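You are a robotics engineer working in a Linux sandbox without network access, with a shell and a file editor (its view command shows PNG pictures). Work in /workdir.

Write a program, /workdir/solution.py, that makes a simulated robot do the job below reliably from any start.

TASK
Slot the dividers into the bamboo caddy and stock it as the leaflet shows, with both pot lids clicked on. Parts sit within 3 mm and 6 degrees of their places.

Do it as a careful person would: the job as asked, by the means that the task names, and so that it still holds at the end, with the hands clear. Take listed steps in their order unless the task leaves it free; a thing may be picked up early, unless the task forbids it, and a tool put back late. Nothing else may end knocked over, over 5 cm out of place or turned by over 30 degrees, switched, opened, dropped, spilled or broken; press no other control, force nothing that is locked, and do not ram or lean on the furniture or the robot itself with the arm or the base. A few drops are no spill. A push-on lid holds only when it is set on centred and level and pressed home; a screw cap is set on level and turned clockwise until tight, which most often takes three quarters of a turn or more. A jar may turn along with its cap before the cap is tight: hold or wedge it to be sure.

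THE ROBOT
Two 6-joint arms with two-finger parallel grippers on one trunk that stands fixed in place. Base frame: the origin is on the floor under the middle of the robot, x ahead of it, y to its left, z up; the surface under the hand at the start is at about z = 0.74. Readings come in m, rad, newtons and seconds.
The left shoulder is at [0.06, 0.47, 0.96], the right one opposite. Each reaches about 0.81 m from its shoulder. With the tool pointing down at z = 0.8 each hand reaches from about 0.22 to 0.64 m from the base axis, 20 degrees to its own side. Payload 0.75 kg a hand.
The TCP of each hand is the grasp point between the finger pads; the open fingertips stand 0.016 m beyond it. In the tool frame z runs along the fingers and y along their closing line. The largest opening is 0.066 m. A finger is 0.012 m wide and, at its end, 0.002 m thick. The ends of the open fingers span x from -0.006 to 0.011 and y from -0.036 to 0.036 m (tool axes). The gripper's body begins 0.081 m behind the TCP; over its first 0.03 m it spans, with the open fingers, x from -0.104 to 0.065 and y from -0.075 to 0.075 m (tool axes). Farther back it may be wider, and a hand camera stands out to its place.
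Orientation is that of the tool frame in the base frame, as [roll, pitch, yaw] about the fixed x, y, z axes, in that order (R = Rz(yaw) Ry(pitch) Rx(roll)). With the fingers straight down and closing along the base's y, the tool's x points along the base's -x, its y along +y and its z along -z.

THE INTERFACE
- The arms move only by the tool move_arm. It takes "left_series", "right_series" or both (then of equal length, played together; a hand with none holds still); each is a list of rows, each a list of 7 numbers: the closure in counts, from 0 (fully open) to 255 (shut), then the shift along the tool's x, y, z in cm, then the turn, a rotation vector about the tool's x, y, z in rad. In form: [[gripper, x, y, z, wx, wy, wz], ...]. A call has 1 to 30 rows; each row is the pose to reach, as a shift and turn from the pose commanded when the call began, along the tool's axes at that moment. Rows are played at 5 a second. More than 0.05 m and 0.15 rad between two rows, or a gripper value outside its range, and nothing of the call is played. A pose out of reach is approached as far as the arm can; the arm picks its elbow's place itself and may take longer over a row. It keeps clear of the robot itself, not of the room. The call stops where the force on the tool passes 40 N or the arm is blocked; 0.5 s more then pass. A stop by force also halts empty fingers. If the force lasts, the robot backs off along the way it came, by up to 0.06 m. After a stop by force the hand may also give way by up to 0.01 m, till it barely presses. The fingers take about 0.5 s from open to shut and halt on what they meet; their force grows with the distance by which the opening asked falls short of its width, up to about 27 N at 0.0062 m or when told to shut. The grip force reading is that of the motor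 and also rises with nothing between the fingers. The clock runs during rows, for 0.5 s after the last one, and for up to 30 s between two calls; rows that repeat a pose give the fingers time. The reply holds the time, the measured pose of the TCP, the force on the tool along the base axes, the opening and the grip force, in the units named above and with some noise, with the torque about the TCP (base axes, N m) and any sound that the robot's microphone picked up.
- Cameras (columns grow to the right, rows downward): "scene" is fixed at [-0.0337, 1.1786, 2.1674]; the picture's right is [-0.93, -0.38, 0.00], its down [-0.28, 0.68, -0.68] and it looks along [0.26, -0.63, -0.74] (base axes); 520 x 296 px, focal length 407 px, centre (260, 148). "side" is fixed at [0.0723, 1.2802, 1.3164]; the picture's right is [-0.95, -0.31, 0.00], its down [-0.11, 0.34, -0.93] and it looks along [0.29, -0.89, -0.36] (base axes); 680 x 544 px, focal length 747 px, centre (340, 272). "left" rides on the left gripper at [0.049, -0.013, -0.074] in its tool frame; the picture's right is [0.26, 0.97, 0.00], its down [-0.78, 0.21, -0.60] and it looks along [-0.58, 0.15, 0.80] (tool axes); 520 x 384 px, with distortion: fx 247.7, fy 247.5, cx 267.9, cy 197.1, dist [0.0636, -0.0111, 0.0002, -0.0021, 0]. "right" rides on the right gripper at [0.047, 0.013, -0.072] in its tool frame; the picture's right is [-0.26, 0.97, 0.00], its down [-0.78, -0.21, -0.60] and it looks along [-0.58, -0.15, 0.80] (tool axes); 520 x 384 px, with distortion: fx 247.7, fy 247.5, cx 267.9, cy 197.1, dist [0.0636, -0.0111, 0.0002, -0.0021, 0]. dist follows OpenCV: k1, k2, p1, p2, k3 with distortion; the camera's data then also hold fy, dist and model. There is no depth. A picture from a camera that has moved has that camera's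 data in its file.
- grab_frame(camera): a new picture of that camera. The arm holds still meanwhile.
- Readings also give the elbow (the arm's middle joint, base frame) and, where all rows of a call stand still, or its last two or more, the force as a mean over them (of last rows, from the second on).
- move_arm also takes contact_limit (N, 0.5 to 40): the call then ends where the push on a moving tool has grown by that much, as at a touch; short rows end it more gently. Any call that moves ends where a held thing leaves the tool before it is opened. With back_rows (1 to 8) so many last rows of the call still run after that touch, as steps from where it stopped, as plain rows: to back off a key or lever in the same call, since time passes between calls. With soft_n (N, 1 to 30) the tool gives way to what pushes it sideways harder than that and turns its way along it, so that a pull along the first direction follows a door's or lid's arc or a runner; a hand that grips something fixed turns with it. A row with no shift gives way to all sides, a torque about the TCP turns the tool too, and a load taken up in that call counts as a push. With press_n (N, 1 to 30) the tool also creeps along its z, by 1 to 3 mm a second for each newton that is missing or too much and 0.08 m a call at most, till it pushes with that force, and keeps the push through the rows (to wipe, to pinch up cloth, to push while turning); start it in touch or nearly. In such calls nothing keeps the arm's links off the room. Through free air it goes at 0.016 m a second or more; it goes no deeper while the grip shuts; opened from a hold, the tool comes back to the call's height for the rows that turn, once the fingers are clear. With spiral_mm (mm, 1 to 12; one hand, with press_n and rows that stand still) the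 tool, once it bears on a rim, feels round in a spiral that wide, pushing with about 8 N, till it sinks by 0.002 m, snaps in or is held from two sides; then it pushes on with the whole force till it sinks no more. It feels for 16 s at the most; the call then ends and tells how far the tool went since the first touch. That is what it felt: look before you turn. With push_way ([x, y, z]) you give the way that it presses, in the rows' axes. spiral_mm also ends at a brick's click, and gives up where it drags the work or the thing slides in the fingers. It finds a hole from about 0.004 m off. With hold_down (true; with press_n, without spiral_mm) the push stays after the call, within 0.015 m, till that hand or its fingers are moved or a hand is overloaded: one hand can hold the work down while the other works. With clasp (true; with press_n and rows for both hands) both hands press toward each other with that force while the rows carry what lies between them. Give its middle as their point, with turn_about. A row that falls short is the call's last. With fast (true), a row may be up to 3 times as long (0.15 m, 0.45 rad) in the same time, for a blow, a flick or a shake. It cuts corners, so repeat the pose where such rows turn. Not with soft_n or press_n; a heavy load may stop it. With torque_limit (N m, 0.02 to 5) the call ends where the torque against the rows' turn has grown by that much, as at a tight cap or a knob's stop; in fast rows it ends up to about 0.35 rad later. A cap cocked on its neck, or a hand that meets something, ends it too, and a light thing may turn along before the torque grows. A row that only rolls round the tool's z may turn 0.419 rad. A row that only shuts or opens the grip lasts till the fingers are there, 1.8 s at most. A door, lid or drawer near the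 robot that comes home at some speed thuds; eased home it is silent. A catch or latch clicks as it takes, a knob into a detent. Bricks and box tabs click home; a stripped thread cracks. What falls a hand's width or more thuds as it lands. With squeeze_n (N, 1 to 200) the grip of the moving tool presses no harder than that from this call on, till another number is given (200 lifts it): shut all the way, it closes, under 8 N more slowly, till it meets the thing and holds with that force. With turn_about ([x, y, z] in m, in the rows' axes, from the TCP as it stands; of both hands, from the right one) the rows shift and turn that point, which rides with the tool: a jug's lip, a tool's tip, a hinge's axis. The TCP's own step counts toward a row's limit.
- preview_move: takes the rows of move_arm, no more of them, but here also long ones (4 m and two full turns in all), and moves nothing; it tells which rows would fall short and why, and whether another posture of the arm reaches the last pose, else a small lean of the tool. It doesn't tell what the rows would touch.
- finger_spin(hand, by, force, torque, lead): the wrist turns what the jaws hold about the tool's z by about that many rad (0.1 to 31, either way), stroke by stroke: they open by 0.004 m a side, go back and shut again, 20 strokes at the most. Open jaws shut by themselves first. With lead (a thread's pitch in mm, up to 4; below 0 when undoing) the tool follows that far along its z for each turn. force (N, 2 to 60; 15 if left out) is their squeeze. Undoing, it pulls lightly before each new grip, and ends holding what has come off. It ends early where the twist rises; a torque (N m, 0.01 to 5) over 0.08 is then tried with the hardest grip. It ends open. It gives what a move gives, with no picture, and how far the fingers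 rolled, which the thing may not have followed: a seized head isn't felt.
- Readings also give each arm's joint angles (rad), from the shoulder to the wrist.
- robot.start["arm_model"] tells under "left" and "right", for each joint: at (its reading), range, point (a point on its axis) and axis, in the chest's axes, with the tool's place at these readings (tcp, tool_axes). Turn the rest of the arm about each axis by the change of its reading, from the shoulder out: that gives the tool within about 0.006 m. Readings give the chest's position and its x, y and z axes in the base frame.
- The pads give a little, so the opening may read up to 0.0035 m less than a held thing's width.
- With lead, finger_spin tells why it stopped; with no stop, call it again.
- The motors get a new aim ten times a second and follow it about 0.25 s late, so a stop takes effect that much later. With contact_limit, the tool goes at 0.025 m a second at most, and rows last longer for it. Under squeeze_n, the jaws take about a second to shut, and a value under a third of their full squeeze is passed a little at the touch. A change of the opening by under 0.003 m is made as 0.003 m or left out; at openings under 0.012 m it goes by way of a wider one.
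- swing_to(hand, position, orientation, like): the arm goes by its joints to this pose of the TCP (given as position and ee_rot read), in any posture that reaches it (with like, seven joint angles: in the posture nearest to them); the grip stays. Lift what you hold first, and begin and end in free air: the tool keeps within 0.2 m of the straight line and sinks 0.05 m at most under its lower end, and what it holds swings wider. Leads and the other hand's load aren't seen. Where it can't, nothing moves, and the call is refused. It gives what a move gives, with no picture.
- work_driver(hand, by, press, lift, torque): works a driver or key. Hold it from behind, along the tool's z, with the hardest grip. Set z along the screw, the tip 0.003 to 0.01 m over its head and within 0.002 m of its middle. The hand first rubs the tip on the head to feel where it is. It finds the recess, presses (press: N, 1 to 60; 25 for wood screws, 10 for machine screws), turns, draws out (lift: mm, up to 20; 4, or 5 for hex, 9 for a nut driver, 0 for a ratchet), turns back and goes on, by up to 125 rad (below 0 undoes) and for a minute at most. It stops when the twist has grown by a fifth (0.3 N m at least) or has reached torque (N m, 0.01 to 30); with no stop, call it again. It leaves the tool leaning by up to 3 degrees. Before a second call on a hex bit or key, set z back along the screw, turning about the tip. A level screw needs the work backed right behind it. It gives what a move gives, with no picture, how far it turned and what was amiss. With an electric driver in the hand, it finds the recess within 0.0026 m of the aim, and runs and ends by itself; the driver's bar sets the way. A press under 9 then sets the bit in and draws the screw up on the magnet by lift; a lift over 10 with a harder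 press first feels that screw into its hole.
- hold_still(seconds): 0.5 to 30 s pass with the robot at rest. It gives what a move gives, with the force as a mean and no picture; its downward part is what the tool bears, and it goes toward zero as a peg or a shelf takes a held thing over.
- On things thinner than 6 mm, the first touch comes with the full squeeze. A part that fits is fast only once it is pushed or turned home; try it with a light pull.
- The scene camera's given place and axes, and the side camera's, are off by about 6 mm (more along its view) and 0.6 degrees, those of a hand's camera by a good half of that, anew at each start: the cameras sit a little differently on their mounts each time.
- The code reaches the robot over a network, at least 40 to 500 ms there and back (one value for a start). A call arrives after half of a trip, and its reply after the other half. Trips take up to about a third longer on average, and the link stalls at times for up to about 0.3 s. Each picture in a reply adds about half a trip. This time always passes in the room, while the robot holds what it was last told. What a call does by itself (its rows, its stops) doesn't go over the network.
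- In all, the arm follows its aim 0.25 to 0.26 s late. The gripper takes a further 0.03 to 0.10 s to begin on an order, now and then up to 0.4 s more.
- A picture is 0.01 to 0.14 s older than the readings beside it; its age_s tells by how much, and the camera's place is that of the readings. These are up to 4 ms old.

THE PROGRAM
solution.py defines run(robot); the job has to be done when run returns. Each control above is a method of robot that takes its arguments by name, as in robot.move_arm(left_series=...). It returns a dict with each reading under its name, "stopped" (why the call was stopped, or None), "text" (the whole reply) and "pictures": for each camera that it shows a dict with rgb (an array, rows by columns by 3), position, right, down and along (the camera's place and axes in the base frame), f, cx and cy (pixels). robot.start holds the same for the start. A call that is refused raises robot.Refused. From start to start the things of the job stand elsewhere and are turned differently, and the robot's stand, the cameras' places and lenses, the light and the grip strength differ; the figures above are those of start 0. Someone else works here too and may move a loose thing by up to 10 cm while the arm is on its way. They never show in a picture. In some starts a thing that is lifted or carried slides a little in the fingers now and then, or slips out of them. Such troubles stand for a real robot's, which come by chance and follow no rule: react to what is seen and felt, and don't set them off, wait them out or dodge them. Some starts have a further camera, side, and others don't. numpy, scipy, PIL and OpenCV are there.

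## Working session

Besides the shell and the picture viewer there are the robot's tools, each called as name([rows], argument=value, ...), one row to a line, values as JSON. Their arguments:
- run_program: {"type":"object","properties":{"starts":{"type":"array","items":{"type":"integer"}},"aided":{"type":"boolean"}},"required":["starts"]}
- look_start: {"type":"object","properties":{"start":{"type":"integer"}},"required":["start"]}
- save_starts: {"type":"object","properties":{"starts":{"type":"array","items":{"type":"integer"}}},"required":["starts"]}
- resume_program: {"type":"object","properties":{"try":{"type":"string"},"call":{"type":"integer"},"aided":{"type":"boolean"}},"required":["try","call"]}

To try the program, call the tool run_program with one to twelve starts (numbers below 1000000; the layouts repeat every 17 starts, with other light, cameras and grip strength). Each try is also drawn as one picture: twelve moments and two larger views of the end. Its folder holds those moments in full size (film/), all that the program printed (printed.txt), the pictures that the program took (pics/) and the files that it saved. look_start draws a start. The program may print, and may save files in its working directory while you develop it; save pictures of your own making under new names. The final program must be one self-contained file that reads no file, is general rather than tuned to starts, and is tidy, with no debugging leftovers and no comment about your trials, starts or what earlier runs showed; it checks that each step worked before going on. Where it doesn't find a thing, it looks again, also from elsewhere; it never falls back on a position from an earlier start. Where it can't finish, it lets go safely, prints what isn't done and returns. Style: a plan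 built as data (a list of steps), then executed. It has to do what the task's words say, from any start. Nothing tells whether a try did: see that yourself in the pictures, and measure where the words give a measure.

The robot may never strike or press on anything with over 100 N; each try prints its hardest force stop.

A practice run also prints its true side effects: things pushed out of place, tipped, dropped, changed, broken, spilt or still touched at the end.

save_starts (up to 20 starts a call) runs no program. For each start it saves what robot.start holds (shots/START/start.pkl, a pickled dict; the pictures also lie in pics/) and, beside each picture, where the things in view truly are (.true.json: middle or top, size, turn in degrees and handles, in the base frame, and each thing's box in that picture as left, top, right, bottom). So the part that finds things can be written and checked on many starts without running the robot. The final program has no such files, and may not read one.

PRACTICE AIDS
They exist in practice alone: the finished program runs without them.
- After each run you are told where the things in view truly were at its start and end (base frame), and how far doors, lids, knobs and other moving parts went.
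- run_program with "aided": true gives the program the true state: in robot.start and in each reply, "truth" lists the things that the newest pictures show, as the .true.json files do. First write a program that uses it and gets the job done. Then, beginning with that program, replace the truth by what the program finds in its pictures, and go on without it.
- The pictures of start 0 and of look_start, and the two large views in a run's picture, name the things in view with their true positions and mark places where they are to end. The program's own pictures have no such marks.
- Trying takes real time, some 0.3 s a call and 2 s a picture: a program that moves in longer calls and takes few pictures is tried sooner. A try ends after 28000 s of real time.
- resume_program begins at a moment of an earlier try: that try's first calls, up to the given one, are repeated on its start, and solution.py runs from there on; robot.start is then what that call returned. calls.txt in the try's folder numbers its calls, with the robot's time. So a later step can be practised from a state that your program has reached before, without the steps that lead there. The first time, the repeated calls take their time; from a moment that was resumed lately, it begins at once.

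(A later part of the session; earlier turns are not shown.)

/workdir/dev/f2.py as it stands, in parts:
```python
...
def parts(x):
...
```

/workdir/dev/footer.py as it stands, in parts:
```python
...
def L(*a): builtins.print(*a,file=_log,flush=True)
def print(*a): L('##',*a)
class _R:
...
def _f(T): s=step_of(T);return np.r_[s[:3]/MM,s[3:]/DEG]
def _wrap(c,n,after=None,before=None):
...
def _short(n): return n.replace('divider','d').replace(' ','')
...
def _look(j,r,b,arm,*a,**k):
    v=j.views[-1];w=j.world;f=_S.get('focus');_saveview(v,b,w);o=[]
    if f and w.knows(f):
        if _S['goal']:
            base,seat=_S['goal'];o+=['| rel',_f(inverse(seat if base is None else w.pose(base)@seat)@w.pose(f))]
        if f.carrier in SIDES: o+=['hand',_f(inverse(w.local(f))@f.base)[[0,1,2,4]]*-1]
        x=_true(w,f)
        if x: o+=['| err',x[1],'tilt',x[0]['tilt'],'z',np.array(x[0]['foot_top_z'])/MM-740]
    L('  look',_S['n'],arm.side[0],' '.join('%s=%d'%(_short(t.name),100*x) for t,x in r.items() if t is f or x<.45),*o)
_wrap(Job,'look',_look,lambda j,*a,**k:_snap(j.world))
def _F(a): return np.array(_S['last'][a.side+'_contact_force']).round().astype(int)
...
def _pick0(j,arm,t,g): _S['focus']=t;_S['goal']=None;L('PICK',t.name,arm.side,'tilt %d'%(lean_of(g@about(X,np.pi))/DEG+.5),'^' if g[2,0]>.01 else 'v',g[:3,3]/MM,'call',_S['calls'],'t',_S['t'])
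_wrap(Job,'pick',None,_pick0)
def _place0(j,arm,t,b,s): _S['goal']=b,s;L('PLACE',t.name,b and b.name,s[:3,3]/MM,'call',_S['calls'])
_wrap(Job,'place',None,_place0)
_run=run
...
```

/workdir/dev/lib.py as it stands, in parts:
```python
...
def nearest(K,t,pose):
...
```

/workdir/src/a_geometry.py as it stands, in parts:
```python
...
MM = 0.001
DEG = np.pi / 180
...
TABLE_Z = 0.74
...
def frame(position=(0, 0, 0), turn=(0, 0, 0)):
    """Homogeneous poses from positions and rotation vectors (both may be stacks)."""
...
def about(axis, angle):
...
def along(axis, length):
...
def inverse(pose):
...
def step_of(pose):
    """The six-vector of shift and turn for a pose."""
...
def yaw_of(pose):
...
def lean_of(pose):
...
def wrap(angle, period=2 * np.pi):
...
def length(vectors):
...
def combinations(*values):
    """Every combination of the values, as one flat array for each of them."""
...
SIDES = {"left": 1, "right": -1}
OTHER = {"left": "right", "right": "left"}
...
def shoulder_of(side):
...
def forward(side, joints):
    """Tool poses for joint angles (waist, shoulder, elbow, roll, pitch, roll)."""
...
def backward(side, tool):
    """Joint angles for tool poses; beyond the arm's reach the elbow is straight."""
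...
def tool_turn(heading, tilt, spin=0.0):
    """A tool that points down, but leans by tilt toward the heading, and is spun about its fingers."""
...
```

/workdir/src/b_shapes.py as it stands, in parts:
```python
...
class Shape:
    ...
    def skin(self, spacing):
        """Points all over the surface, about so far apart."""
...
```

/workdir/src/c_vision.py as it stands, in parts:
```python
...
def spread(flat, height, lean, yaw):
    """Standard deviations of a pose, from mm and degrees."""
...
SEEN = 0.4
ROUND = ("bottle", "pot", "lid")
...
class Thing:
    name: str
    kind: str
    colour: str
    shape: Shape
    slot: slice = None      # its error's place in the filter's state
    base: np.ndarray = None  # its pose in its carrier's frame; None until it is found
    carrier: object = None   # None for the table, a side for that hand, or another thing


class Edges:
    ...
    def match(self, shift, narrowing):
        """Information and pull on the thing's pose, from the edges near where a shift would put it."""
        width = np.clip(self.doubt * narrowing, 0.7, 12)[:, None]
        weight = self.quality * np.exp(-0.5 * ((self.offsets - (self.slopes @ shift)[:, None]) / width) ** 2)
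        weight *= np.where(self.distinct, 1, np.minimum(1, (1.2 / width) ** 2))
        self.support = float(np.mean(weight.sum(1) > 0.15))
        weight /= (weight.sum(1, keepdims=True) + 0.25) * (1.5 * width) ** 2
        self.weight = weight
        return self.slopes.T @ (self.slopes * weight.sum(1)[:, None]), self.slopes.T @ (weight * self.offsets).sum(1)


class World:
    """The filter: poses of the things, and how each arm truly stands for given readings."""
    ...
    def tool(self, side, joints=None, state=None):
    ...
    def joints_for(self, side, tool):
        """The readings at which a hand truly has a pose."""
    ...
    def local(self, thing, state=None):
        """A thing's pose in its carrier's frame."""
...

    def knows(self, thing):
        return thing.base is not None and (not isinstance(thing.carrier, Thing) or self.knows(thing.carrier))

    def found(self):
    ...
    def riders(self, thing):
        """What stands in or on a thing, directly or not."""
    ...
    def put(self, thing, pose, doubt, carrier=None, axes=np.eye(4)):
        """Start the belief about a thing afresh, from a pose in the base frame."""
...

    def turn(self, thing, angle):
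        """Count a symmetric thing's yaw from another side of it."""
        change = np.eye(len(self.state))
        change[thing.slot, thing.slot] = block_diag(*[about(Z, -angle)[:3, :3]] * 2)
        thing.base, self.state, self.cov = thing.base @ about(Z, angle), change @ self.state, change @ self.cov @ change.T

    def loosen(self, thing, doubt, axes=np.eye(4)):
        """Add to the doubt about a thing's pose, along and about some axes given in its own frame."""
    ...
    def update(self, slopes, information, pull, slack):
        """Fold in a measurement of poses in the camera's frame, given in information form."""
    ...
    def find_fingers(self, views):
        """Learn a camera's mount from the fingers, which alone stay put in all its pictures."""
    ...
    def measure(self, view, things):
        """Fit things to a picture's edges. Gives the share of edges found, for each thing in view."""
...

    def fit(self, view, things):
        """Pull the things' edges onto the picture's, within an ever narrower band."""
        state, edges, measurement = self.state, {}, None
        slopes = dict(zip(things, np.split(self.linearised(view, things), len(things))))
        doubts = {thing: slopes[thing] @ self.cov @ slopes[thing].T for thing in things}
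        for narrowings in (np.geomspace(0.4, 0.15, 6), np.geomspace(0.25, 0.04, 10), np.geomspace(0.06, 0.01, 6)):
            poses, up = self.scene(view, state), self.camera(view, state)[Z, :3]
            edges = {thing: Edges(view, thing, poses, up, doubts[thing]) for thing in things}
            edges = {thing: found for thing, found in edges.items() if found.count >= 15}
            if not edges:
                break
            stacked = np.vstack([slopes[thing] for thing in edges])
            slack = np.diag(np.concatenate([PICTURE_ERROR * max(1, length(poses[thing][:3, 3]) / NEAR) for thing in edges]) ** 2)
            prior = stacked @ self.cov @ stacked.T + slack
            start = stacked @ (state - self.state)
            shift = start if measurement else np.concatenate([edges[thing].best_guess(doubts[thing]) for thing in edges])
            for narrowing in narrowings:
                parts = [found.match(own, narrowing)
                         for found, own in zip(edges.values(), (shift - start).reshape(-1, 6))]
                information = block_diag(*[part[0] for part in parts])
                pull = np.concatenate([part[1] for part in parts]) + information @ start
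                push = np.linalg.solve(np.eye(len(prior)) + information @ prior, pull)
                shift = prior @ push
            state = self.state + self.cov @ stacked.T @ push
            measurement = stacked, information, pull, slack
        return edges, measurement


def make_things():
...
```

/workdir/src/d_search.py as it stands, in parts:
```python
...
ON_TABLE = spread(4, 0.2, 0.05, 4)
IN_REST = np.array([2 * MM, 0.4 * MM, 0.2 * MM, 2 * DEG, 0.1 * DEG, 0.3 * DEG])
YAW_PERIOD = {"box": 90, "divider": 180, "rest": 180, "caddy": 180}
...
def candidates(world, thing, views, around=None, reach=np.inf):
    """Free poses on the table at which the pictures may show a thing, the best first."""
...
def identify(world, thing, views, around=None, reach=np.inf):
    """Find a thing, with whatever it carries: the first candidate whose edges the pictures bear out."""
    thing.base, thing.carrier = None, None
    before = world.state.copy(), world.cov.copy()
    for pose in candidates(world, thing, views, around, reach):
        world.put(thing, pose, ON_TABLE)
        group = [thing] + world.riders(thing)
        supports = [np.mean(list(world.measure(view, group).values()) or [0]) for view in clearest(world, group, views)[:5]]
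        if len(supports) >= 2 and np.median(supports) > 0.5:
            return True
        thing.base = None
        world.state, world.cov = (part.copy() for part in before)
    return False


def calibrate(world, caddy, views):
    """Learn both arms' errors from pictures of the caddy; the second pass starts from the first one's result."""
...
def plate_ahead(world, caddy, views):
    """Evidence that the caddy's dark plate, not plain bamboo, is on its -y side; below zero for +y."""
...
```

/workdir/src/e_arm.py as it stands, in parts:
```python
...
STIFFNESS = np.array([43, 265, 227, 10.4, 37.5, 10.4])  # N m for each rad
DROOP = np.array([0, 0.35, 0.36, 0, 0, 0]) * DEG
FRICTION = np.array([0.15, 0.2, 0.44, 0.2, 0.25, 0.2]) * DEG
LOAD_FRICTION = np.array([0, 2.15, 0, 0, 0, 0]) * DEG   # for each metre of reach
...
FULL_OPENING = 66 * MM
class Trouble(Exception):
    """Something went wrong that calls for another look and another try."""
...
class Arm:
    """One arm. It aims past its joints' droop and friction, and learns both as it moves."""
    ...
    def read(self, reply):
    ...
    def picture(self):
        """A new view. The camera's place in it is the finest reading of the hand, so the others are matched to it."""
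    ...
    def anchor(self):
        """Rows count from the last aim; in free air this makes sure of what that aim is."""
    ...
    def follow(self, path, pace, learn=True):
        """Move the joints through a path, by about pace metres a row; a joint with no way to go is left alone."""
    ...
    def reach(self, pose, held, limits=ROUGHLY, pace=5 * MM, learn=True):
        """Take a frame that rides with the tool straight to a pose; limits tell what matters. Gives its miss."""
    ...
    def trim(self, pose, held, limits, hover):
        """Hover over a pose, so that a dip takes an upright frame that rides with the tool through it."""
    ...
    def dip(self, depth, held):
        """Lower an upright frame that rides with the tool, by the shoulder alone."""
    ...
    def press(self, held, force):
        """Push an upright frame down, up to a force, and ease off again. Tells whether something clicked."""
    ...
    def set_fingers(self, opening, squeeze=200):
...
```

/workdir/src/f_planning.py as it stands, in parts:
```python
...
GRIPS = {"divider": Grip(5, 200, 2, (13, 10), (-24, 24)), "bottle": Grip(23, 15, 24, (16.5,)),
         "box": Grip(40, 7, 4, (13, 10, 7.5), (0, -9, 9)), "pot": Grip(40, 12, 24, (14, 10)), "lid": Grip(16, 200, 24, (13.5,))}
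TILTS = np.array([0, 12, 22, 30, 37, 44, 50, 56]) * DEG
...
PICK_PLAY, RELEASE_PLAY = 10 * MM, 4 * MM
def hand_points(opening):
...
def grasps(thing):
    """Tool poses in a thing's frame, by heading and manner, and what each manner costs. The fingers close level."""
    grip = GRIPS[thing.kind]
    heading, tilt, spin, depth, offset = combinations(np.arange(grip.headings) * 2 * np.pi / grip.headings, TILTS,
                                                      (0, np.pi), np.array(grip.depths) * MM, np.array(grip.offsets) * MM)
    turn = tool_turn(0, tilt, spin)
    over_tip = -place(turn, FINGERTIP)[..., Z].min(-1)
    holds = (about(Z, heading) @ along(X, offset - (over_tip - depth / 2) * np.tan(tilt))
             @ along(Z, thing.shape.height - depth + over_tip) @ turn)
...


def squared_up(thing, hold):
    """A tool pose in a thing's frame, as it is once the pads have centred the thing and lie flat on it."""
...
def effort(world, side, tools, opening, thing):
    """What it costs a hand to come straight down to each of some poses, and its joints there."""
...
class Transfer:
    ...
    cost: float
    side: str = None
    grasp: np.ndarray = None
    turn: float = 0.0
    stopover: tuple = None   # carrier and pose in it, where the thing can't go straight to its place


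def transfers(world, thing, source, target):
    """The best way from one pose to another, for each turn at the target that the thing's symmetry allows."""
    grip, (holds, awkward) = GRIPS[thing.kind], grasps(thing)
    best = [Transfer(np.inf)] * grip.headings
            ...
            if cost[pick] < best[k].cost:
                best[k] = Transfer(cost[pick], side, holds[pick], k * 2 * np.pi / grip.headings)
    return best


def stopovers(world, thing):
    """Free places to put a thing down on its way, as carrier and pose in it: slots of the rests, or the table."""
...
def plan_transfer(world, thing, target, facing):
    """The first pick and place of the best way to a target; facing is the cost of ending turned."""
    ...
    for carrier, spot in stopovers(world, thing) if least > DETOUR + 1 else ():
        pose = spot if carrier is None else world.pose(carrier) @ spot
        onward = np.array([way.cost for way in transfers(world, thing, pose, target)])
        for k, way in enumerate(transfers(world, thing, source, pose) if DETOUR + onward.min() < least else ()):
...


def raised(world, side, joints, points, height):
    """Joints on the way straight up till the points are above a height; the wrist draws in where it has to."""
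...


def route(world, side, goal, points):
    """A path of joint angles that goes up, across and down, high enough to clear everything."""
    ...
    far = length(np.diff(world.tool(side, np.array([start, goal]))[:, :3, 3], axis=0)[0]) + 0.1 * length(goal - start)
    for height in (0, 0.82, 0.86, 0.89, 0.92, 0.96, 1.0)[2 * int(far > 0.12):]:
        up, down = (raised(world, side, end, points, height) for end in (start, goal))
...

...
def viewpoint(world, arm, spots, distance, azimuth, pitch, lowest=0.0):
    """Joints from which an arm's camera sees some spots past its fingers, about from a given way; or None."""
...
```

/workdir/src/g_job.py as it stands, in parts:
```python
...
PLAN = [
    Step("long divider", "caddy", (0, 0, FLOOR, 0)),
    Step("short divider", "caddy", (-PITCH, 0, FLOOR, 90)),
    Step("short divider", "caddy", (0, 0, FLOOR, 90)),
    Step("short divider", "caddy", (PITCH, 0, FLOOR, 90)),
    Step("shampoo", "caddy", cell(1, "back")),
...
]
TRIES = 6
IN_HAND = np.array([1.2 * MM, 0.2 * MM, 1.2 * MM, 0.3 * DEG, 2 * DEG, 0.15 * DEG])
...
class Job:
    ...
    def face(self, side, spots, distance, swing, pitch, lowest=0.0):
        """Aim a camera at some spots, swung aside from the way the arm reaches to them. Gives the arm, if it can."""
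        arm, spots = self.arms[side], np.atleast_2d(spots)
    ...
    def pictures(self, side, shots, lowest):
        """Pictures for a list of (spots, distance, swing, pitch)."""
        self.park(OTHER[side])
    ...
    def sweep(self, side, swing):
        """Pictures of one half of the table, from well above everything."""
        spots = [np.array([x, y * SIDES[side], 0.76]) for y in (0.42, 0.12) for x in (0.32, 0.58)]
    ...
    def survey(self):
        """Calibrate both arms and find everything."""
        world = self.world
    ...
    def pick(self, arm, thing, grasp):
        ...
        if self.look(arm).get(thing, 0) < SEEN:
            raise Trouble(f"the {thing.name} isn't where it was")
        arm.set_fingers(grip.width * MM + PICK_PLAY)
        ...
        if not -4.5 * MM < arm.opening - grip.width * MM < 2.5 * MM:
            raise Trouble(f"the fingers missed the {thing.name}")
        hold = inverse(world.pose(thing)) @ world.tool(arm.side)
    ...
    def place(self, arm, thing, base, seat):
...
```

View /workdir/pics/a.png

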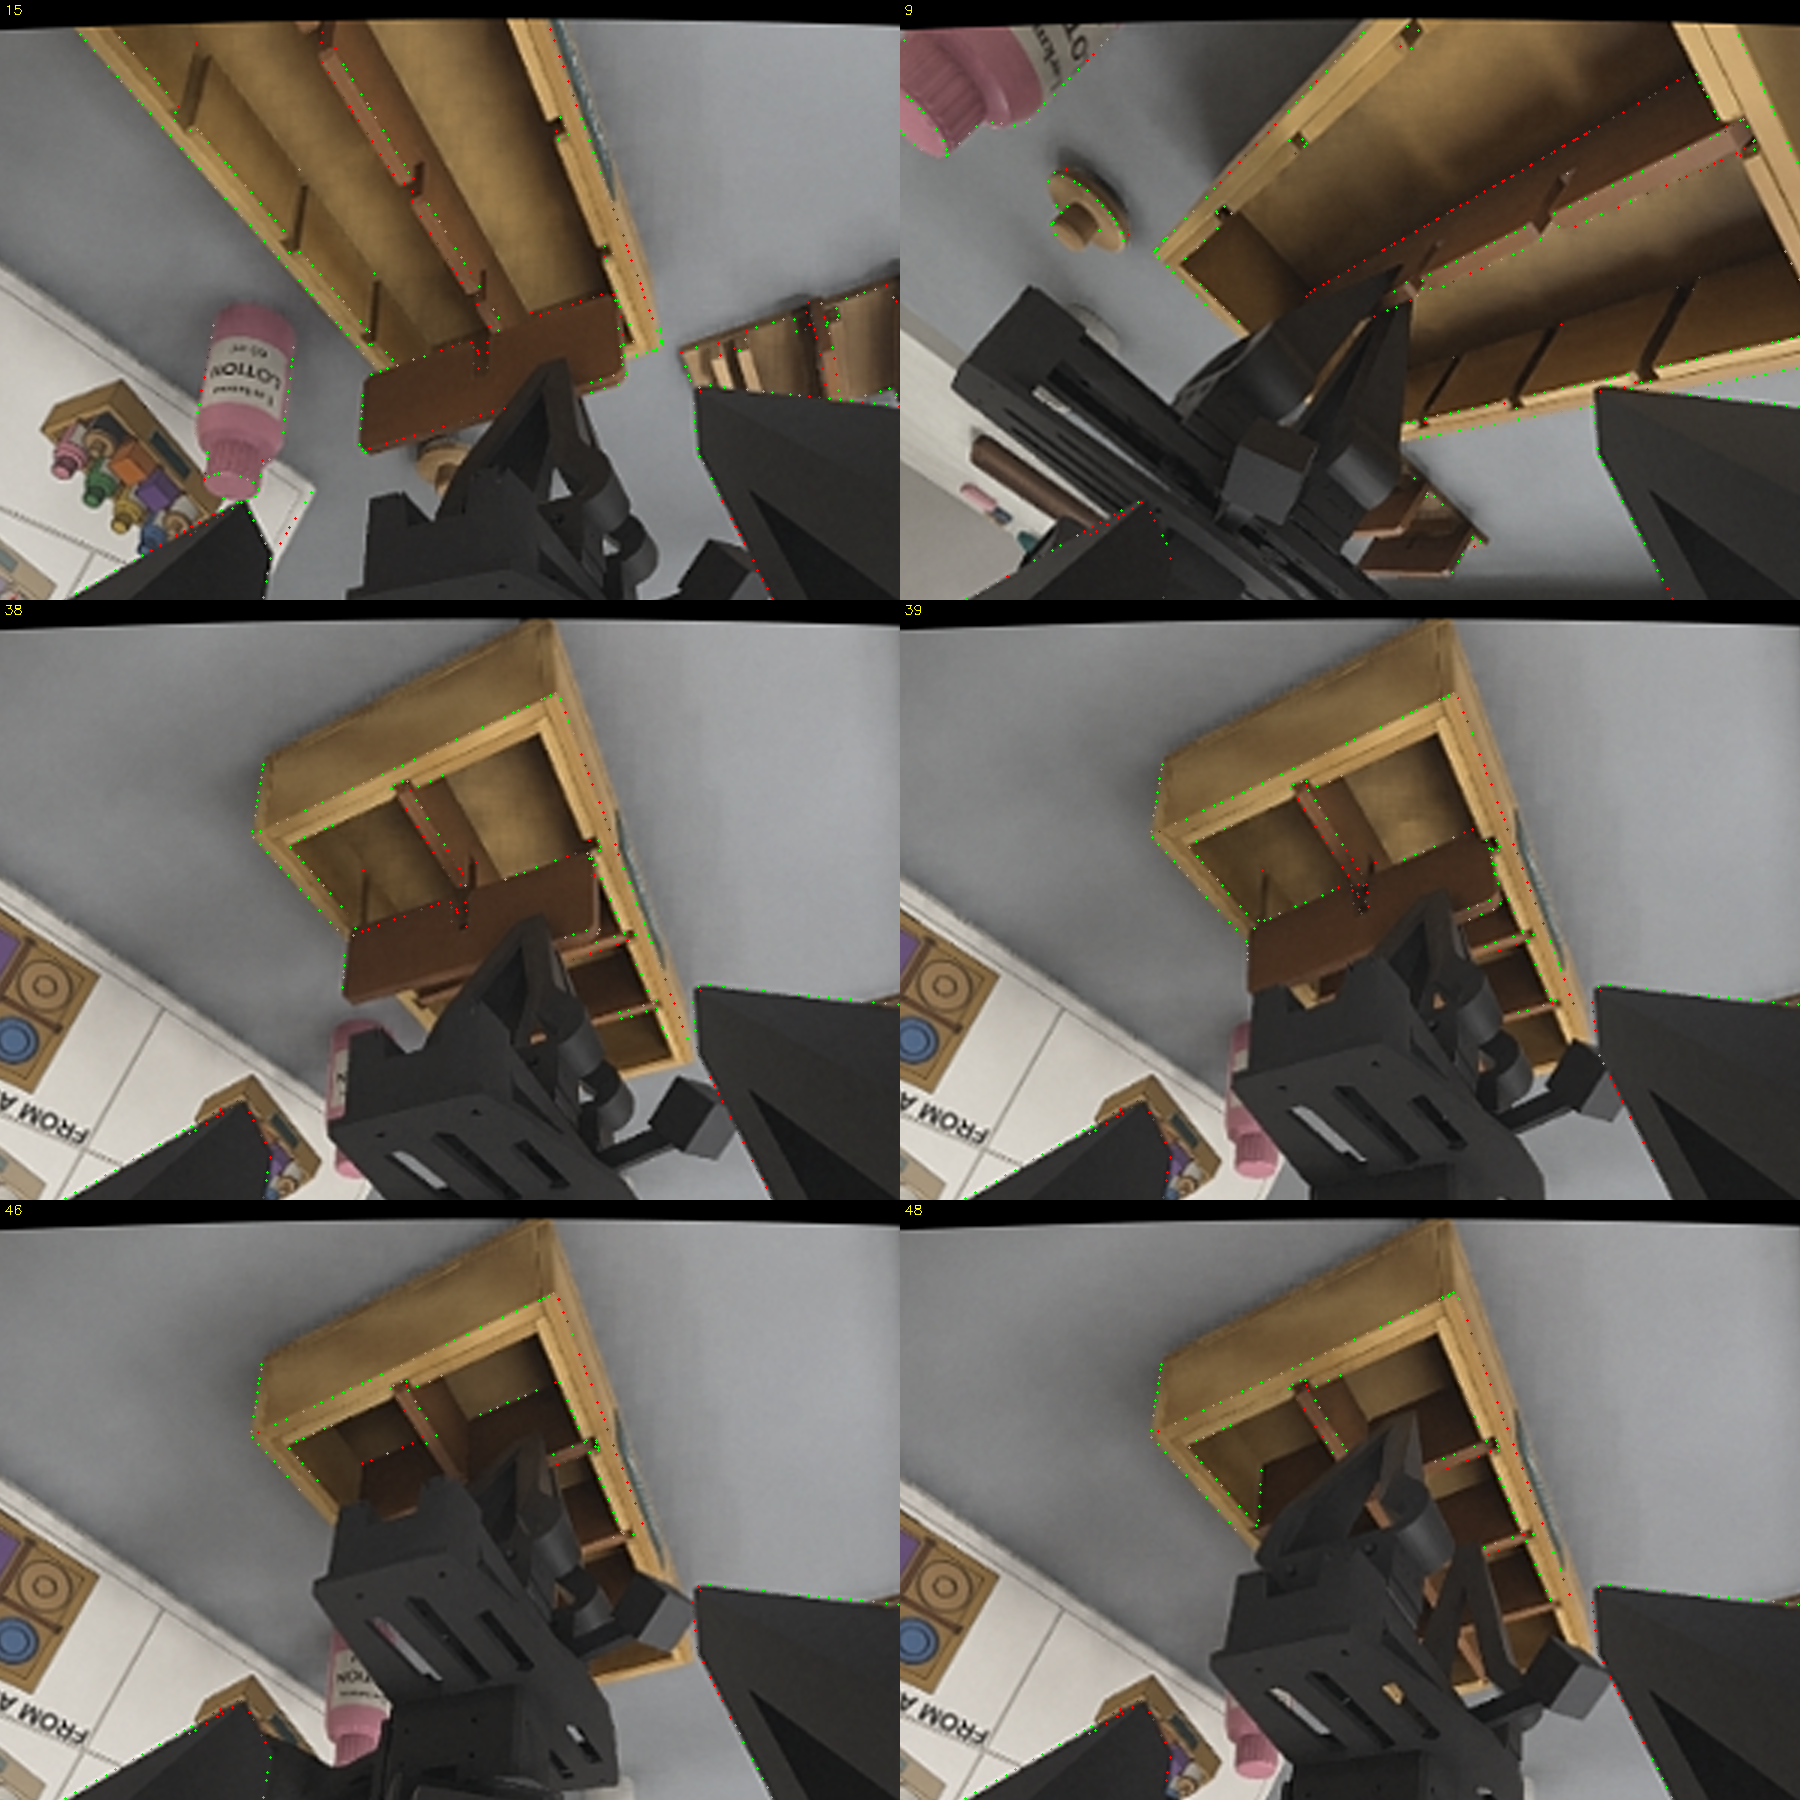

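```bash
cd /workdir && ls -la pics | head -40; ls runs/002*/pics runs/003*/pics | head -60
```

```text
total 12216
drwxr-xr-x 2 agent agent    4096 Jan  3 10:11 .
drwxr-xr-x 8 agent agent    4096 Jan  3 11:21 ..
-rw-r--r-- 1 agent agent 3175141 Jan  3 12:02 a.png
-rw-r--r-- 1 agent agent 1568717 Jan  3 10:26 b.png
-rw-r--r-- 1 agent agent  145621 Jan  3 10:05 lay.png
-rw-r--r-- 1 agent agent 2910538 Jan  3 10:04 side0.png
-rw-r--r-- 1 agent agent 2724206 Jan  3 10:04 side1.png
-rw-r--r-- 1 agent agent 1964808 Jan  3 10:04 side2.png
runs/002_start0/pics:
000_left.json
000_left.png
000_right.json
000_right.png
000_scene.json
000_scene.png
000_side.json
000_side.png
003_left.json
003_left.png
008_left.json
008_left.png
011_left.json
011_left.png

runs/003_start0/pics:
000_left.json
000_left.png
000_right.json
000_right.png
000_scene.json
000_scene.png
000_side.json
000_side.png
006_left.json
006_left.png
009_left.json
009_left.png
013_left.json
013_left.png
016_left.json
016_left.png
021_left.json
021_left.png
025_left.json
025_left.png
028_left.json
028_left.png
032_left.json
032_left.png
035_left.json
035_left.png
039_left.json
039_left.png
042_left.json
042_left.png
046_left.json
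046_left.png
051_left.json
051_left.png
056_right.json
056_right.png
058_right.json
058_right.png
061_right.json
061_right.png
```

```bash
cd /workdir && python - <<'E'
import cv2,numpy as np
ims=[cv2.resize(cv2.imread(f'runs/002_start0/pics/{n}_left.png'),None,fx=1.8,fy=1.8,interpolation=cv2.INTER_CUBIC)[:520] for n in('003','008','011')]
cv2.imwrite('pics/a.png',np.vstack([np.hstack(ims[:2]),np.hstack([ims[2],ims[2]*0])]))
E
```

```text
(no output)
```

View /workdir/pics/a.png

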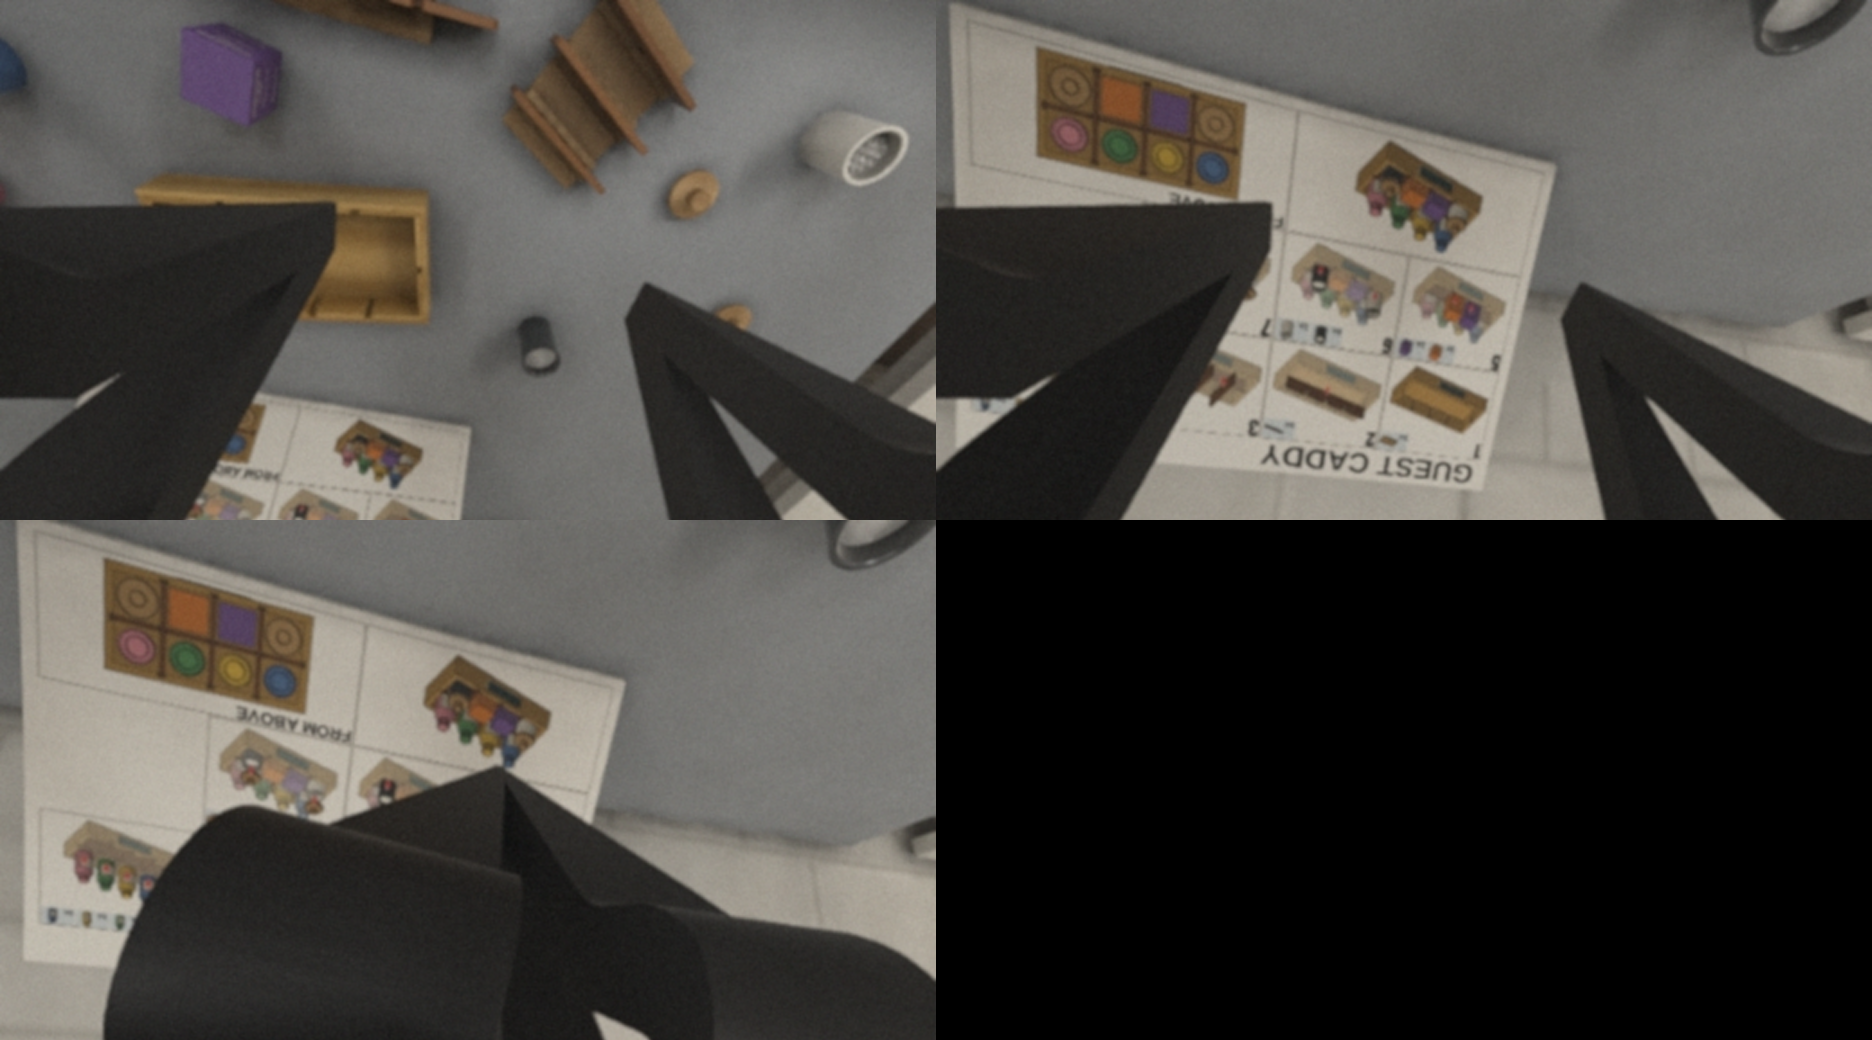

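```bash
cd /workdir && python - <<'E'
p='src/c_vision.py';s=open(p).read()
s=s.replace("        self.support = float(np.mean(weight.sum(1) > 0.15))\n","        self.support = np.average(weight.sum(1) > 0.15, weights=np.where(self.distinct, 1, 0.4))\n")
s=s.replace('''    def fit(self, view, things):''','''    def refit(self, view, thing, support, doubt, axes=np.eye(4)):
        """Fit a thing again as if it had jumped, and keep that if it explains the picture clearly better."""
        before = self.state.copy(), self.cov.copy()
        self.loosen(thing, doubt, axes)
        again = self.measure(view, [thing]).get(thing, 0)
        if again > max(support + 0.12, SEEN):
            return again
        self.state, self.cov = before
        return support

    def fit(self, view, things):''')
s=s.replace('''    def turn(self, thing, angle):''','''    def lose(self, thing):
        """Give up the belief about a thing, but remember where it was."""
        thing.last, thing.base, thing.carrier = self.pose(thing), None, None

    def turn(self, thing, angle):''')
s=s.replace('''    carrier: object = None   # None for the table, a side for that hand, or another thing
''','''    carrier: object = None   # None for the table, a side for that hand, or another thing
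    last: np.ndarray = None  # its pose when it was lost
''')
open(p,'w').write(s)

p='src/e_arm.py';s=open(p).read()
s=s.replace("DROOP = np.array([0, 0.35, 0.36, 0, 0, 0]) * DEG","DROOP = np.array([0, 0.3, 0.45, 0, 0, 0]) * DEG").replace("FRICTION = np.array([0.15, 0.2, 0.44, 0.2, 0.25, 0.2]) * DEG","FRICTION = np.array([0.15, 0.2, 0.48, 0.19, 0.22, 0.15]) * DEG")
open(p,'w').write(s)

p='src/f_planning.py';s=open(p).read()
s=s.replace('''    stopover: tuple = None   # carrier and pose in it, where the thing can't go straight to its place
''','''    stopover: tuple = None   # carrier and pose in it, where the thing can't go straight to its place


def turns_of(thing):
    return np.arange(GRIPS[thing.kind].headings) * 2 * np.pi / GRIPS[thing.kind].headings
''')
s=s.replace('''    heading, tilt, spin, depth, offset = combinations(np.arange(grip.headings) * 2 * np.pi / grip.headings, TILTS,
                                                      (0, np.pi), np.array(grip.depths) * MM, np.array(grip.offsets) * MM)''','''    heading, tilt, spin, depth, offset = combinations(turns_of(thing), TILTS, (0, np.pi),
                                                      np.array(grip.depths) * MM, np.array(grip.offsets) * MM)''')
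s=s.replace("holds[pick], k * 2 * np.pi / grip.headings)","holds[pick], turns_of(thing)[k])")
s=s.replace('''def raised(world''','''def release_cost(world, thing, poses):
    """What it costs to put a thing down at each of some poses, held as it is."""
    tools = poses @ inverse(world.local(thing))
    return effort(world, thing.carrier, tools, GRIPS[thing.kind].width * MM + RELEASE_PLAY, thing)[0]


def plan_release(world, thing):
    """The easiest free place for a thing that is in a hand, as carrier and pose in it."""
    places = [(carrier, spot @ about(Z, turn)) for carrier, spot in stopovers(world, thing) for turn in turns_of(thing)]
    costs = release_cost(world, thing, np.array([world.place_on(*where) for where in places])) if places else [np.inf]
    if not np.isfinite(np.min(costs)):
        raise Trouble(f"there is nowhere to put the {thing.name} down")
    return places[np.argmin(costs)]


def raised(world''')
s=s.replace("        pose = spot if carrier is None else world.pose(carrier) @ spot\n","        pose = world.place_on(carrier, spot)\n")
s=s.replace('''    for height in (0, 0.82, 0.86, 0.89, 0.92, 0.96, 1.0)[2 * int(far > 0.12):]:''','''    wary = far > 0.12 or len(world.found()) < len(world.things)
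    for height in (0, 0.82, 0.86, 0.89, 0.92, 0.96, 1.0)[2 * int(wary):]:''')
open(p,'w').write(s)

p='src/c_vision.py';s=open(p).read()
s=s.replace('''    def knows(self, thing):''','''    def place_on(self, carrier, pose):
        """A pose in the base frame, from one on a thing or on the table."""
        return pose if carrier is None else self.pose(carrier) @ pose

    def knows(self, thing):''')
open(p,'w').write(s)

p='src/d_search.py';s=open(p).read()
s=s.replace('''        world.put(thing, pose, ON_TABLE)
        group''','''        if thing.last is not None:
            period = YAW_PERIOD.get(thing.kind, 1) * DEG
            pose = pose @ about(Z, period * np.round((yaw_of(thing.last) - yaw_of(pose)) / period))
        world.put(thing, pose, ON_TABLE)
        group''')
open(p,'w').write(s)

p='src/g_job.py';s=open(p).read()
open('src/g_plan.py','w').write(s[:s.index("TRIES = 6")])
E
rm src/g_job.py
cat > src/h_job.py <<'E'
TRIES = 8
TCP = np.eye(4)
HOVER = 4 * MM
# Standard deviations in the tool's axes: of a fresh hold, of its creeping, and of a slip.
IN_HAND = np.array([1.2 * MM, 0.2 * MM, 1.2 * MM, 0.3 * DEG, 2 * DEG, 0.15 * DEG])
CREEPING = np.array([1 * MM, 0.05 * MM, 1 * MM, 0.1 * DEG, 3 * DEG, 0.05 * DEG])
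SLIPPING = np.array([5 * MM, 0.1 * MM, 5 * MM, 0.2 * DEG, 10 * DEG, 0.1 * DEG])
NUDGED = spread(1, 0, 0, 0.5)
SHOVED = spread(6, 0, 0, 4)
LET_GO = spread(1, 1.5, 1.5, 1.5)
SEARCH = np.array([(0, 0), (0, 0), (0.7, 1), (-0.7, -1), (1, -1.5), (-1, 1.5)]) * MM


class Robot:
    """Both arms: how they get about, look and search."""

    def __init__(self, robot):
        self.world = World(make_things())
        self.named = {thing.name: thing for thing in self.world.things}
        self.arms = {side: Arm(robot, side, self.world) for side in SIDES}
        self.caddy, self.out = self.named["caddy"], set(SIDES)

    def held(self, arm):
        return next((thing for thing in self.world.things if thing.carrier == arm.side), None)

    def travel(self, arm, joints):
        points, thing = hand_points(arm.opening), self.held(arm)
        if thing:
            points = np.concatenate([points, place(self.world.local(thing), thing.shape.skin(8 * MM))])
        self.out.add(arm.side)
        arm.follow(route(self.world, arm.side, joints, points), 0.02 if thing else 0.04)
        if not arm.anchored:
            arm.anchor()

    def park(self, side):
        if side in self.out:
            self.travel(self.arms[side], backward(side, frame((0.27, 0.5 * SIDES[side], 1.05)) @ tool_turn(0, 0)))
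            self.out.remove(side)

    def rise(self, arm, height):
        arm.reach(along(Z, height) @ self.world.tool(arm.side), TCP, learn=False)

    def look(self, arm, *watched):
        """Take a picture and measure what it shows, the watched things even if they have jumped.

        Gives the share of edges found, for each thing in view.
        """
        world, view = self.world, arm.picture()
        edge_on = [thing for thing in world.things if thing.kind == "divider" and thing.carrier == arm.side]
        support = world.measure(view, [thing for thing in world.found() if thing.kind != "leaflet" and thing not in edge_on])
        for thing in watched:
            if support.get(thing, 1) < 0.62:
                jump = (SLIPPING, inverse(world.local(thing))) if thing.carrier in SIDES else (SHOVED,)
                support[thing] = world.refit(view, thing, support[thing], *jump)
        return support

    def face(self, side, spots, distance, swing, pitch, lowest=0.0):
        """Aim a camera at some spots, swung aside from the way the arm reaches to them. Gives the arm, if it can."""
        arm, spots = self.arms[side], np.atleast_2d(spots)
        away = spots.mean(0) - shoulder_of(side)
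        joints = viewpoint(self.world, arm, spots, distance, np.arctan2(away[Y], away[X]) + swing, pitch, lowest)
        if joints is None or self.held(arm):
            return None
        self.travel(arm, joints)
        if arm.counts:
            arm.set_fingers(FULL_OPENING)
        return arm

    def pictures(self, side, shots, lowest):
        """Pictures for a list of (spots, distance, swing, pitch)."""
        self.park(OTHER[side])
        return [arm.picture() for shot in shots if (arm := self.face(side, *shot, lowest))]

    def sweep(self, side, swing):
        """Pictures of one half of the table, from well above everything."""
        spots = [np.array([x, y * SIDES[side], 0.76]) for y in (0.42, 0.12) for x in (0.32, 0.58)]
        return self.pictures(side, [(spot, 0.38, turn, 25 * DEG) for turn, order in ((swing, 1), (-swing, -1))
                                    for spot in spots[::order]], 0.92)

    def survey(self):
        """Calibrate both arms and find everything."""
        world, views = self.world, []
        for arm in self.arms.values():
            arm.aim = backward(arm.side, along(Z, 0.03) @ forward(arm.side, arm.joints))
            arm.anchor()
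        for swing in (50, 125, 85):
            for side in SIDES:
                views += self.sweep(side, swing * DEG)
                world.find_fingers([view for view in views if view.side == side])
            if not world.knows(self.caddy):
                views += self.find_caddy(views)
            missing = [thing for thing in world.things if thing.base is None and world.knows(self.caddy)]
            for thing in sorted(missing, key=lambda thing: thing.kind in ("rest", "lid")):
                for divider in world.riders(thing):
                    world.put_loose(divider, IN_REST)
                identify(world, thing, views)
            if len(world.found()) == len(world.things):
                return
        if not world.knows(self.caddy):
            raise Trouble("the caddy isn't found")

    def find_caddy(self, views):
        """Find the leaflet and the caddy, and calibrate on the caddy from nearby. Gives the new pictures."""
        world, close = self.world, []
        for thing in (self.named["leaflet"], self.caddy):
            thing.base = None
            for pose in itertools.islice(candidates(world, thing, views), 1):
                world.put(thing, pose, ON_TABLE)
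        if world.knows(self.caddy):
            middle = world.pose(self.caddy)[:3, 3] + (0, 0, 0.02)
            for side in list(SIDES)[::-1]:
                close += self.pictures(side, [(middle, 0.22, swing * DEG, 30 * DEG) for swing in (-120, -45, 45, 120)], 0.87)
            if not calibrate(world, self.caddy, views + close):
                self.caddy.base = None
            elif plate_ahead(world, self.caddy, views + close) < 0:
                world.turn(self.caddy, np.pi)
        return close

    def search(self, thing):
        """Look for a thing: round where it was last, then all over the table."""
        world, views = self.world, []
        sides = [side for side in SIDES if not self.held(self.arms[side])]
        if thing.last is not None:
            spot = np.append(thing.last[:2, 3], TABLE_Z + 0.03)
            side = min(sides, key=lambda side: length(spot - shoulder_of(side)))
            for swings in ((-70, 0, 70), (140, 35, -140)):
                views += self.pictures(side, [(spot, 0.33, swing * DEG, 25 * DEG) for swing in swings], 0.9)
                if identify(world, thing, views, spot, 0.18):
                    return
        for swing in (50, 125):
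            for side in sides:
                views += self.sweep(side, swing * DEG)
            if identify(world, thing, views):
                return
        raise Trouble(f"the {thing.name} isn't found")

    def expect(self, thing, support):
        """Make sure that a picture showed a thing; else it counts as lost, or the rest that it stands in does."""
        if support.get(thing, 0) < SEEN:
            self.world.lose(thing.carrier if getattr(thing.carrier, "kind", None) == "rest" else thing)
            raise Trouble(f"the {thing.name} isn't where it was")

    def pick(self, arm, thing, grasp):
        world, grip = self.world, GRIPS[thing.kind]

        def over(height):
            return along(Z, height) @ world.pose(thing) @ grasp

        self.park(OTHER[arm.side])
        self.travel(arm, world.joints_for(arm.side, over(0.07)))
        arm.set_fingers(grip.width * MM + PICK_PLAY + 6 * MM)
        watched = thing.carrier if getattr(thing.carrier, "kind", None) == "rest" else thing
        world.loosen(watched, NUDGED)
        self.expect(thing, self.look(arm, watched))
        arm.reach(over(0.026), TCP)
        world.loosen(watched, NUDGED)
        self.expect(thing, self.look(arm, watched))
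        arm.set_fingers(grip.width * MM + PICK_PLAY)
        arm.reach(over(0.016), TCP)
        arm.trim(over(0.012), TCP, spread(1.5, 4, 1.5, 1.5), HOVER)
        for height in (0.006, 0):
            arm.reach(over(height), TCP)
        arm.set_fingers(0, grip.squeeze)
        if not -min(4.5, grip.width / 2) * MM < arm.opening - grip.width * MM < 2.5 * MM:
            arm.set_fingers(grip.width * MM + PICK_PLAY)
            world.loosen(watched, SHOVED)
            raise Trouble(f"the fingers missed the {thing.name}")
        hold = inverse(world.pose(thing)) @ world.tool(arm.side)
        world.put(thing, world.tool(arm.side) @ inverse(squared_up(thing, hold)), IN_HAND, arm.side, hold)
        self.rise(arm, 0.02)

    def recover(self):
        """After trouble: see what the hands still hold, and lift them clear."""
        for arm in self.arms.values():
            thing = self.held(arm)
            if thing and arm.opening < GRIPS[thing.kind].width * MM / 2:
                self.world.lose(thing)
            if self.world.tool(arm.side)[Z, 3] < 0.88:
                self.rise(arm, 0.05)
            if not arm.anchored:
                arm.anchor()


class Placing:
    """Putting down a held thing at a seat on a base, or on the table, while the other hand's camera watches."""

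    def __init__(self, robot, thing, base, seat):
        self.robot, self.world, self.thing, self.base, self.seat = robot, robot.world, thing, base, seat
        self.arm = self.watcher = robot.arms[thing.carrier]
        self.snug = thing.kind in ("divider", "lid")
        self.entry = 0 if base is None else base.shape.height - seat[Z, 3]
        half = thing.shape.high[X]
        self.limits = {"divider": np.array([1.5 * MM, 0.6 * MM, 3.5 * MM, 1.2 * DEG, 2 * MM / half, 0.6 * MM / half]),
                       "lid": spread(0.5, 3.5, 1.2, 10)}.get(thing.kind, spread(1.2, 3.5, 1.5, 1.5))

    def goal(self, height=0.0):
        return along(Z, height) @ self.world.place_on(self.base, self.seat)

    def hold(self):
        return self.world.local(self.thing)

    def lower(self, height, learn=False):
        return self.arm.reach(self.goal(height), self.hold(), self.limits, 3 * MM, learn)

    def foot_heights(self):
        """How high the corners of the thing's foot are above its seat."""
        corners = self.thing.shape.corners
        return place(inverse(self.goal()) @ self.world.pose(self.thing), corners[corners[:, Z] < 0.1 * MM])[:, Z]

    def watch(self, *arms):
        """Measure the thing and its base anew, as either may have given way."""
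        below = [thing for thing in dict.fromkeys((self.robot.caddy, self.base)) if self.base]
        self.world.loosen(self.thing, CREEPING, inverse(self.hold()))
        for thing in below:
            self.world.loosen(thing, NUDGED)
        supports = [self.robot.look(arm, *below[-1:], self.thing) for arm in dict.fromkeys(arms)]
        return {thing: max(support.get(thing, 0) for support in supports) for thing in below + [self.thing]}

    def approach(self):
        shape = self.thing.shape
        corners = shape.middle + 0.45 * (shape.high - shape.low) * np.column_stack(combinations(*[(-1, 1)] * 3))
        self.robot.park(OTHER[self.arm.side])
        self.robot.travel(self.arm, self.world.joints_for(self.arm.side, self.goal(self.entry + 0.022) @ inverse(self.hold())))
        spots = place(self.goal(self.entry + HOVER), corners)
        self.watcher = self.robot.face(OTHER[self.arm.side], spots, 0.19, 0, 45 * DEG) or self.arm
        support = self.watch(self.arm, self.watcher)
        if self.base:
            self.robot.expect(self.base if self.base.kind == "rest" else self.robot.caddy, support)
        if not np.isfinite(release_cost(self.world, self.thing, self.goal()[None])[0]):
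            raise Trouble(f"the {self.thing.name} has slid too far in the fingers")

    def enter(self):
        """Get the thing's foot past the rim, trying a little to the side where it catches."""
        for aside in SEARCH:
            self.lower(self.entry + HOVER + 3 * MM, learn=True)
            for _ in range(3):
                crossing = self.goal(self.entry - MM) @ frame((*aside, 0))
                self.arm.trim(crossing, self.hold(), self.limits, HOVER + MM)
                before = inverse(self.goal()) @ self.world.pose(self.thing)
                if self.snug:
                    self.watch(self.watcher)
                change = step_of(inverse(before) @ inverse(self.goal()) @ self.world.pose(self.thing))
                if length(change / self.limits) < 0.9:
                    break
            self.arm.dip(self.foot_heights().max() - self.entry + 4 * MM, self.hold())
            if self.thing.kind != "lid":
                self.lower(self.entry - 9 * MM)
            self.watch(self.watcher)
            if self.foot_heights().max() < self.entry - (1.5 if self.thing.kind == "lid" else 4) * MM:
                return
            self.lower(self.entry + 0.012)
            self.watch(self.arm, self.watcher)
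        raise Trouble(f"the {self.thing.name} doesn't go in")

    def set_down(self):
        """Lower the thing till it stands, and again if it then stands high or off its middle."""
        for height in (18 * MM, 9 * MM) if self.snug else (10 * MM,):
            if self.base is None or height < self.entry - 0.012:
                self.lower(height)
                if self.snug:
                    self.watch(self.watcher)
        for _ in range(4):
            self.lower(-1.5 * MM)
            self.watch(self.watcher)
            miss = step_of(inverse(self.goal()) @ self.world.pose(self.thing))
            if self.base is None or miss[Z] < 2.5 * MM and (self.snug or length(miss[:2]) < 1.4 * MM):
                return
            self.lower(miss[Z] + 6 * MM)
        if miss[Z] > 2.5 * MM:
            raise Trouble(f"the {self.thing.name} sticks on its way down")

    def let_go(self):
        pose = self.world.pose(self.thing)
        self.arm.set_fingers(GRIPS[self.thing.kind].width * MM + RELEASE_PLAY)
        self.world.put(self.thing, pose, LET_GO, self.base)
        self.robot.rise(self.arm, 0.025)
        self.arm.set_fingers(FULL_OPENING)
        if self.base:
            self.world.loosen(self.base, NUDGED)
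        supports = [self.robot.look(arm, self.thing) for arm in dict.fromkeys((self.arm, self.watcher))]
        self.robot.expect(self.thing, {self.thing: max(support.get(self.thing, 0) for support in supports)})

    def run(self):
        self.approach()
        if self.base:
            self.enter()
        if self.base and self.thing.kind == "lid":
            if not self.arm.press(self.hold(), 30):
                print("no click")
            self.watch(self.watcher)
        else:
            self.set_down()
        self.let_go()


class Job:
    """Carries out steps of the plan, each till the pictures show it done."""

    def __init__(self, robot):
        self.robot, self.world, self.parts = robot, robot.world, {}

    def part_for(self, step):
        """The thing that a step is about; of several alike, the nearest."""
        if step not in self.parts:
            target = self.world.place_on(self.robot.named[step.base], step.seat)
            spare = [thing for thing in self.world.things
                     if thing.name.startswith(step.part) and thing not in self.parts.values()]
            self.parts[step] = min(spare, key=lambda thing: length((self.world.pose(thing) - target)[:3, 3])
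                                   if self.world.knows(thing) else np.inf)
        return self.parts[step]

    def done(self, step):
        thing = self.parts.get(step)
        if thing is None or thing.carrier is not self.robot.named[step.base]:
            return False
        pose = inverse(step.seat) @ self.world.local(thing)
        turned = 0 if thing.kind in ROUND else abs(wrap(yaw_of(pose), YAW_PERIOD[thing.kind] * DEG))
        return length(pose[:3, 3]) < 2.7 * MM and max(lean_of(pose), turned) < 5 * DEG

    def locate(self, thing):
        """Search for a thing that is lost, or for what it stands in."""
        if not self.world.knows(thing):
            self.robot.search(thing) if thing.base is None else self.locate(thing.carrier)

    def advance(self, step, troubles):
        """Bring a step's part to its place, or a stage nearer to it."""
        world, base = self.world, self.robot.named[step.base]
        self.locate(base)
        thing = self.part_for(step)
        self.locate(thing)
        target = world.place_on(base, step.seat)
        if thing.carrier in SIDES:
            costs = release_cost(world, thing, target @ about(Z, turns_of(thing)))
            again = troubles % 2 and np.isfinite(costs.min())
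            carrier, seat = (base, step.seat @ about(Z, turns_of(thing)[costs.argmin()])) if again else plan_release(world, thing)
        else:
            way = plan_transfer(world, thing, target, 0)
            carrier, seat = way.stopover or (base, step.seat)
            seat = seat @ about(Z, way.turn)
            self.robot.pick(self.robot.arms[way.side], thing, way.grasp)
        Placing(self.robot, thing, carrier, seat).run()

    def carry_out(self, step):
        troubles = 0
        for _ in range(TRIES):
            try:
                self.advance(step, troubles)
                if self.done(step):
                    return
            except Trouble as trouble:
                print(f"Trying again, as {trouble}.")
                troubles += 1
                self.robot.recover()
        raise Trouble(f"the {step.part} could not be put in its place")


def run(robot):
    robot = Robot(robot)
    job = Job(robot)
    try:
        robot.survey()
        for step in PLAN:
            job.carry_out(step)
    except Trouble as trouble:
        print(f"Stopping, as {trouble}.")
    for side in SIDES:
        robot.park(side)
E
python - <<'E'
p='/workdir/src/h_job.py';s=open(p).read()
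s=s.replace('''                for divider in world.riders(thing):
                    world.put_loose(divider, IN_REST)
''','')
s=s.replace('''        self.caddy, self.out = self.named["caddy"], set(SIDES)
''','''        self.caddy, self.out = self.named["caddy"], set(SIDES)
        for thing in self.world.things:
            if thing.kind == "divider":
                self.world.loosen(thing, IN_REST)
''')
open(p,'w').write(s)
p='/workdir/dev/footer.py';s=open(p).read()
s=s.replace("v=j.views[-1];w=j.world","v=_S['view'];w=j.world").replace("_wrap(Job,'look'","_wrap(Arm,'picture',lambda a,r,b:_S.update(view=r))\n_wrap(Robot,'look'").replace("_wrap(Job,'pick'","_wrap(Robot,'pick'")
s=s.replace("def _place0(j,arm,t,b,s): _S['goal']=b,s;","def _place0(p): t,b,s=p.thing,p.base,p.seat;_S['goal']=b,s;").replace("_wrap(Job,'place',None,_place0)","""_wrap(Placing,'run',None,_place0)
_wrap(Robot,'search',lambda j,r,b,t:L('  found',j.world.pose(t)[:3,3]/MM,'call',_S['calls']),lambda j,t:L('SEARCH',t.name,'call',_S['calls']))
_wrap(Robot,'survey',lambda j,r,b:L('SURVEY missing',[t.name for t in j.world.things if not j.world.knows(t)],'call',_S['calls']))
_wrap(World,'refit',lambda w,r,b,v,t,s,*a:r>s and L('    refit',_short(t.name),'%d->%d'%(100*s,100*r)))""")
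s=s.replace("def print(*a): L('##',*a)","def print(*a): L('##',*a);builtins.print(*a)")
s=s.replace("            base,seat=_S['goal'];o+=['| rel',_f(inverse(seat if base is None else w.pose(base)@seat)@w.pose(f))]","            base,seat=_S['goal'];o+=['| rel',_f(inverse(w.place_on(base,seat))@w.pose(f))]")
open(p,'w').write(s)
E
./build.sh footer
```

```text
(no output)
```

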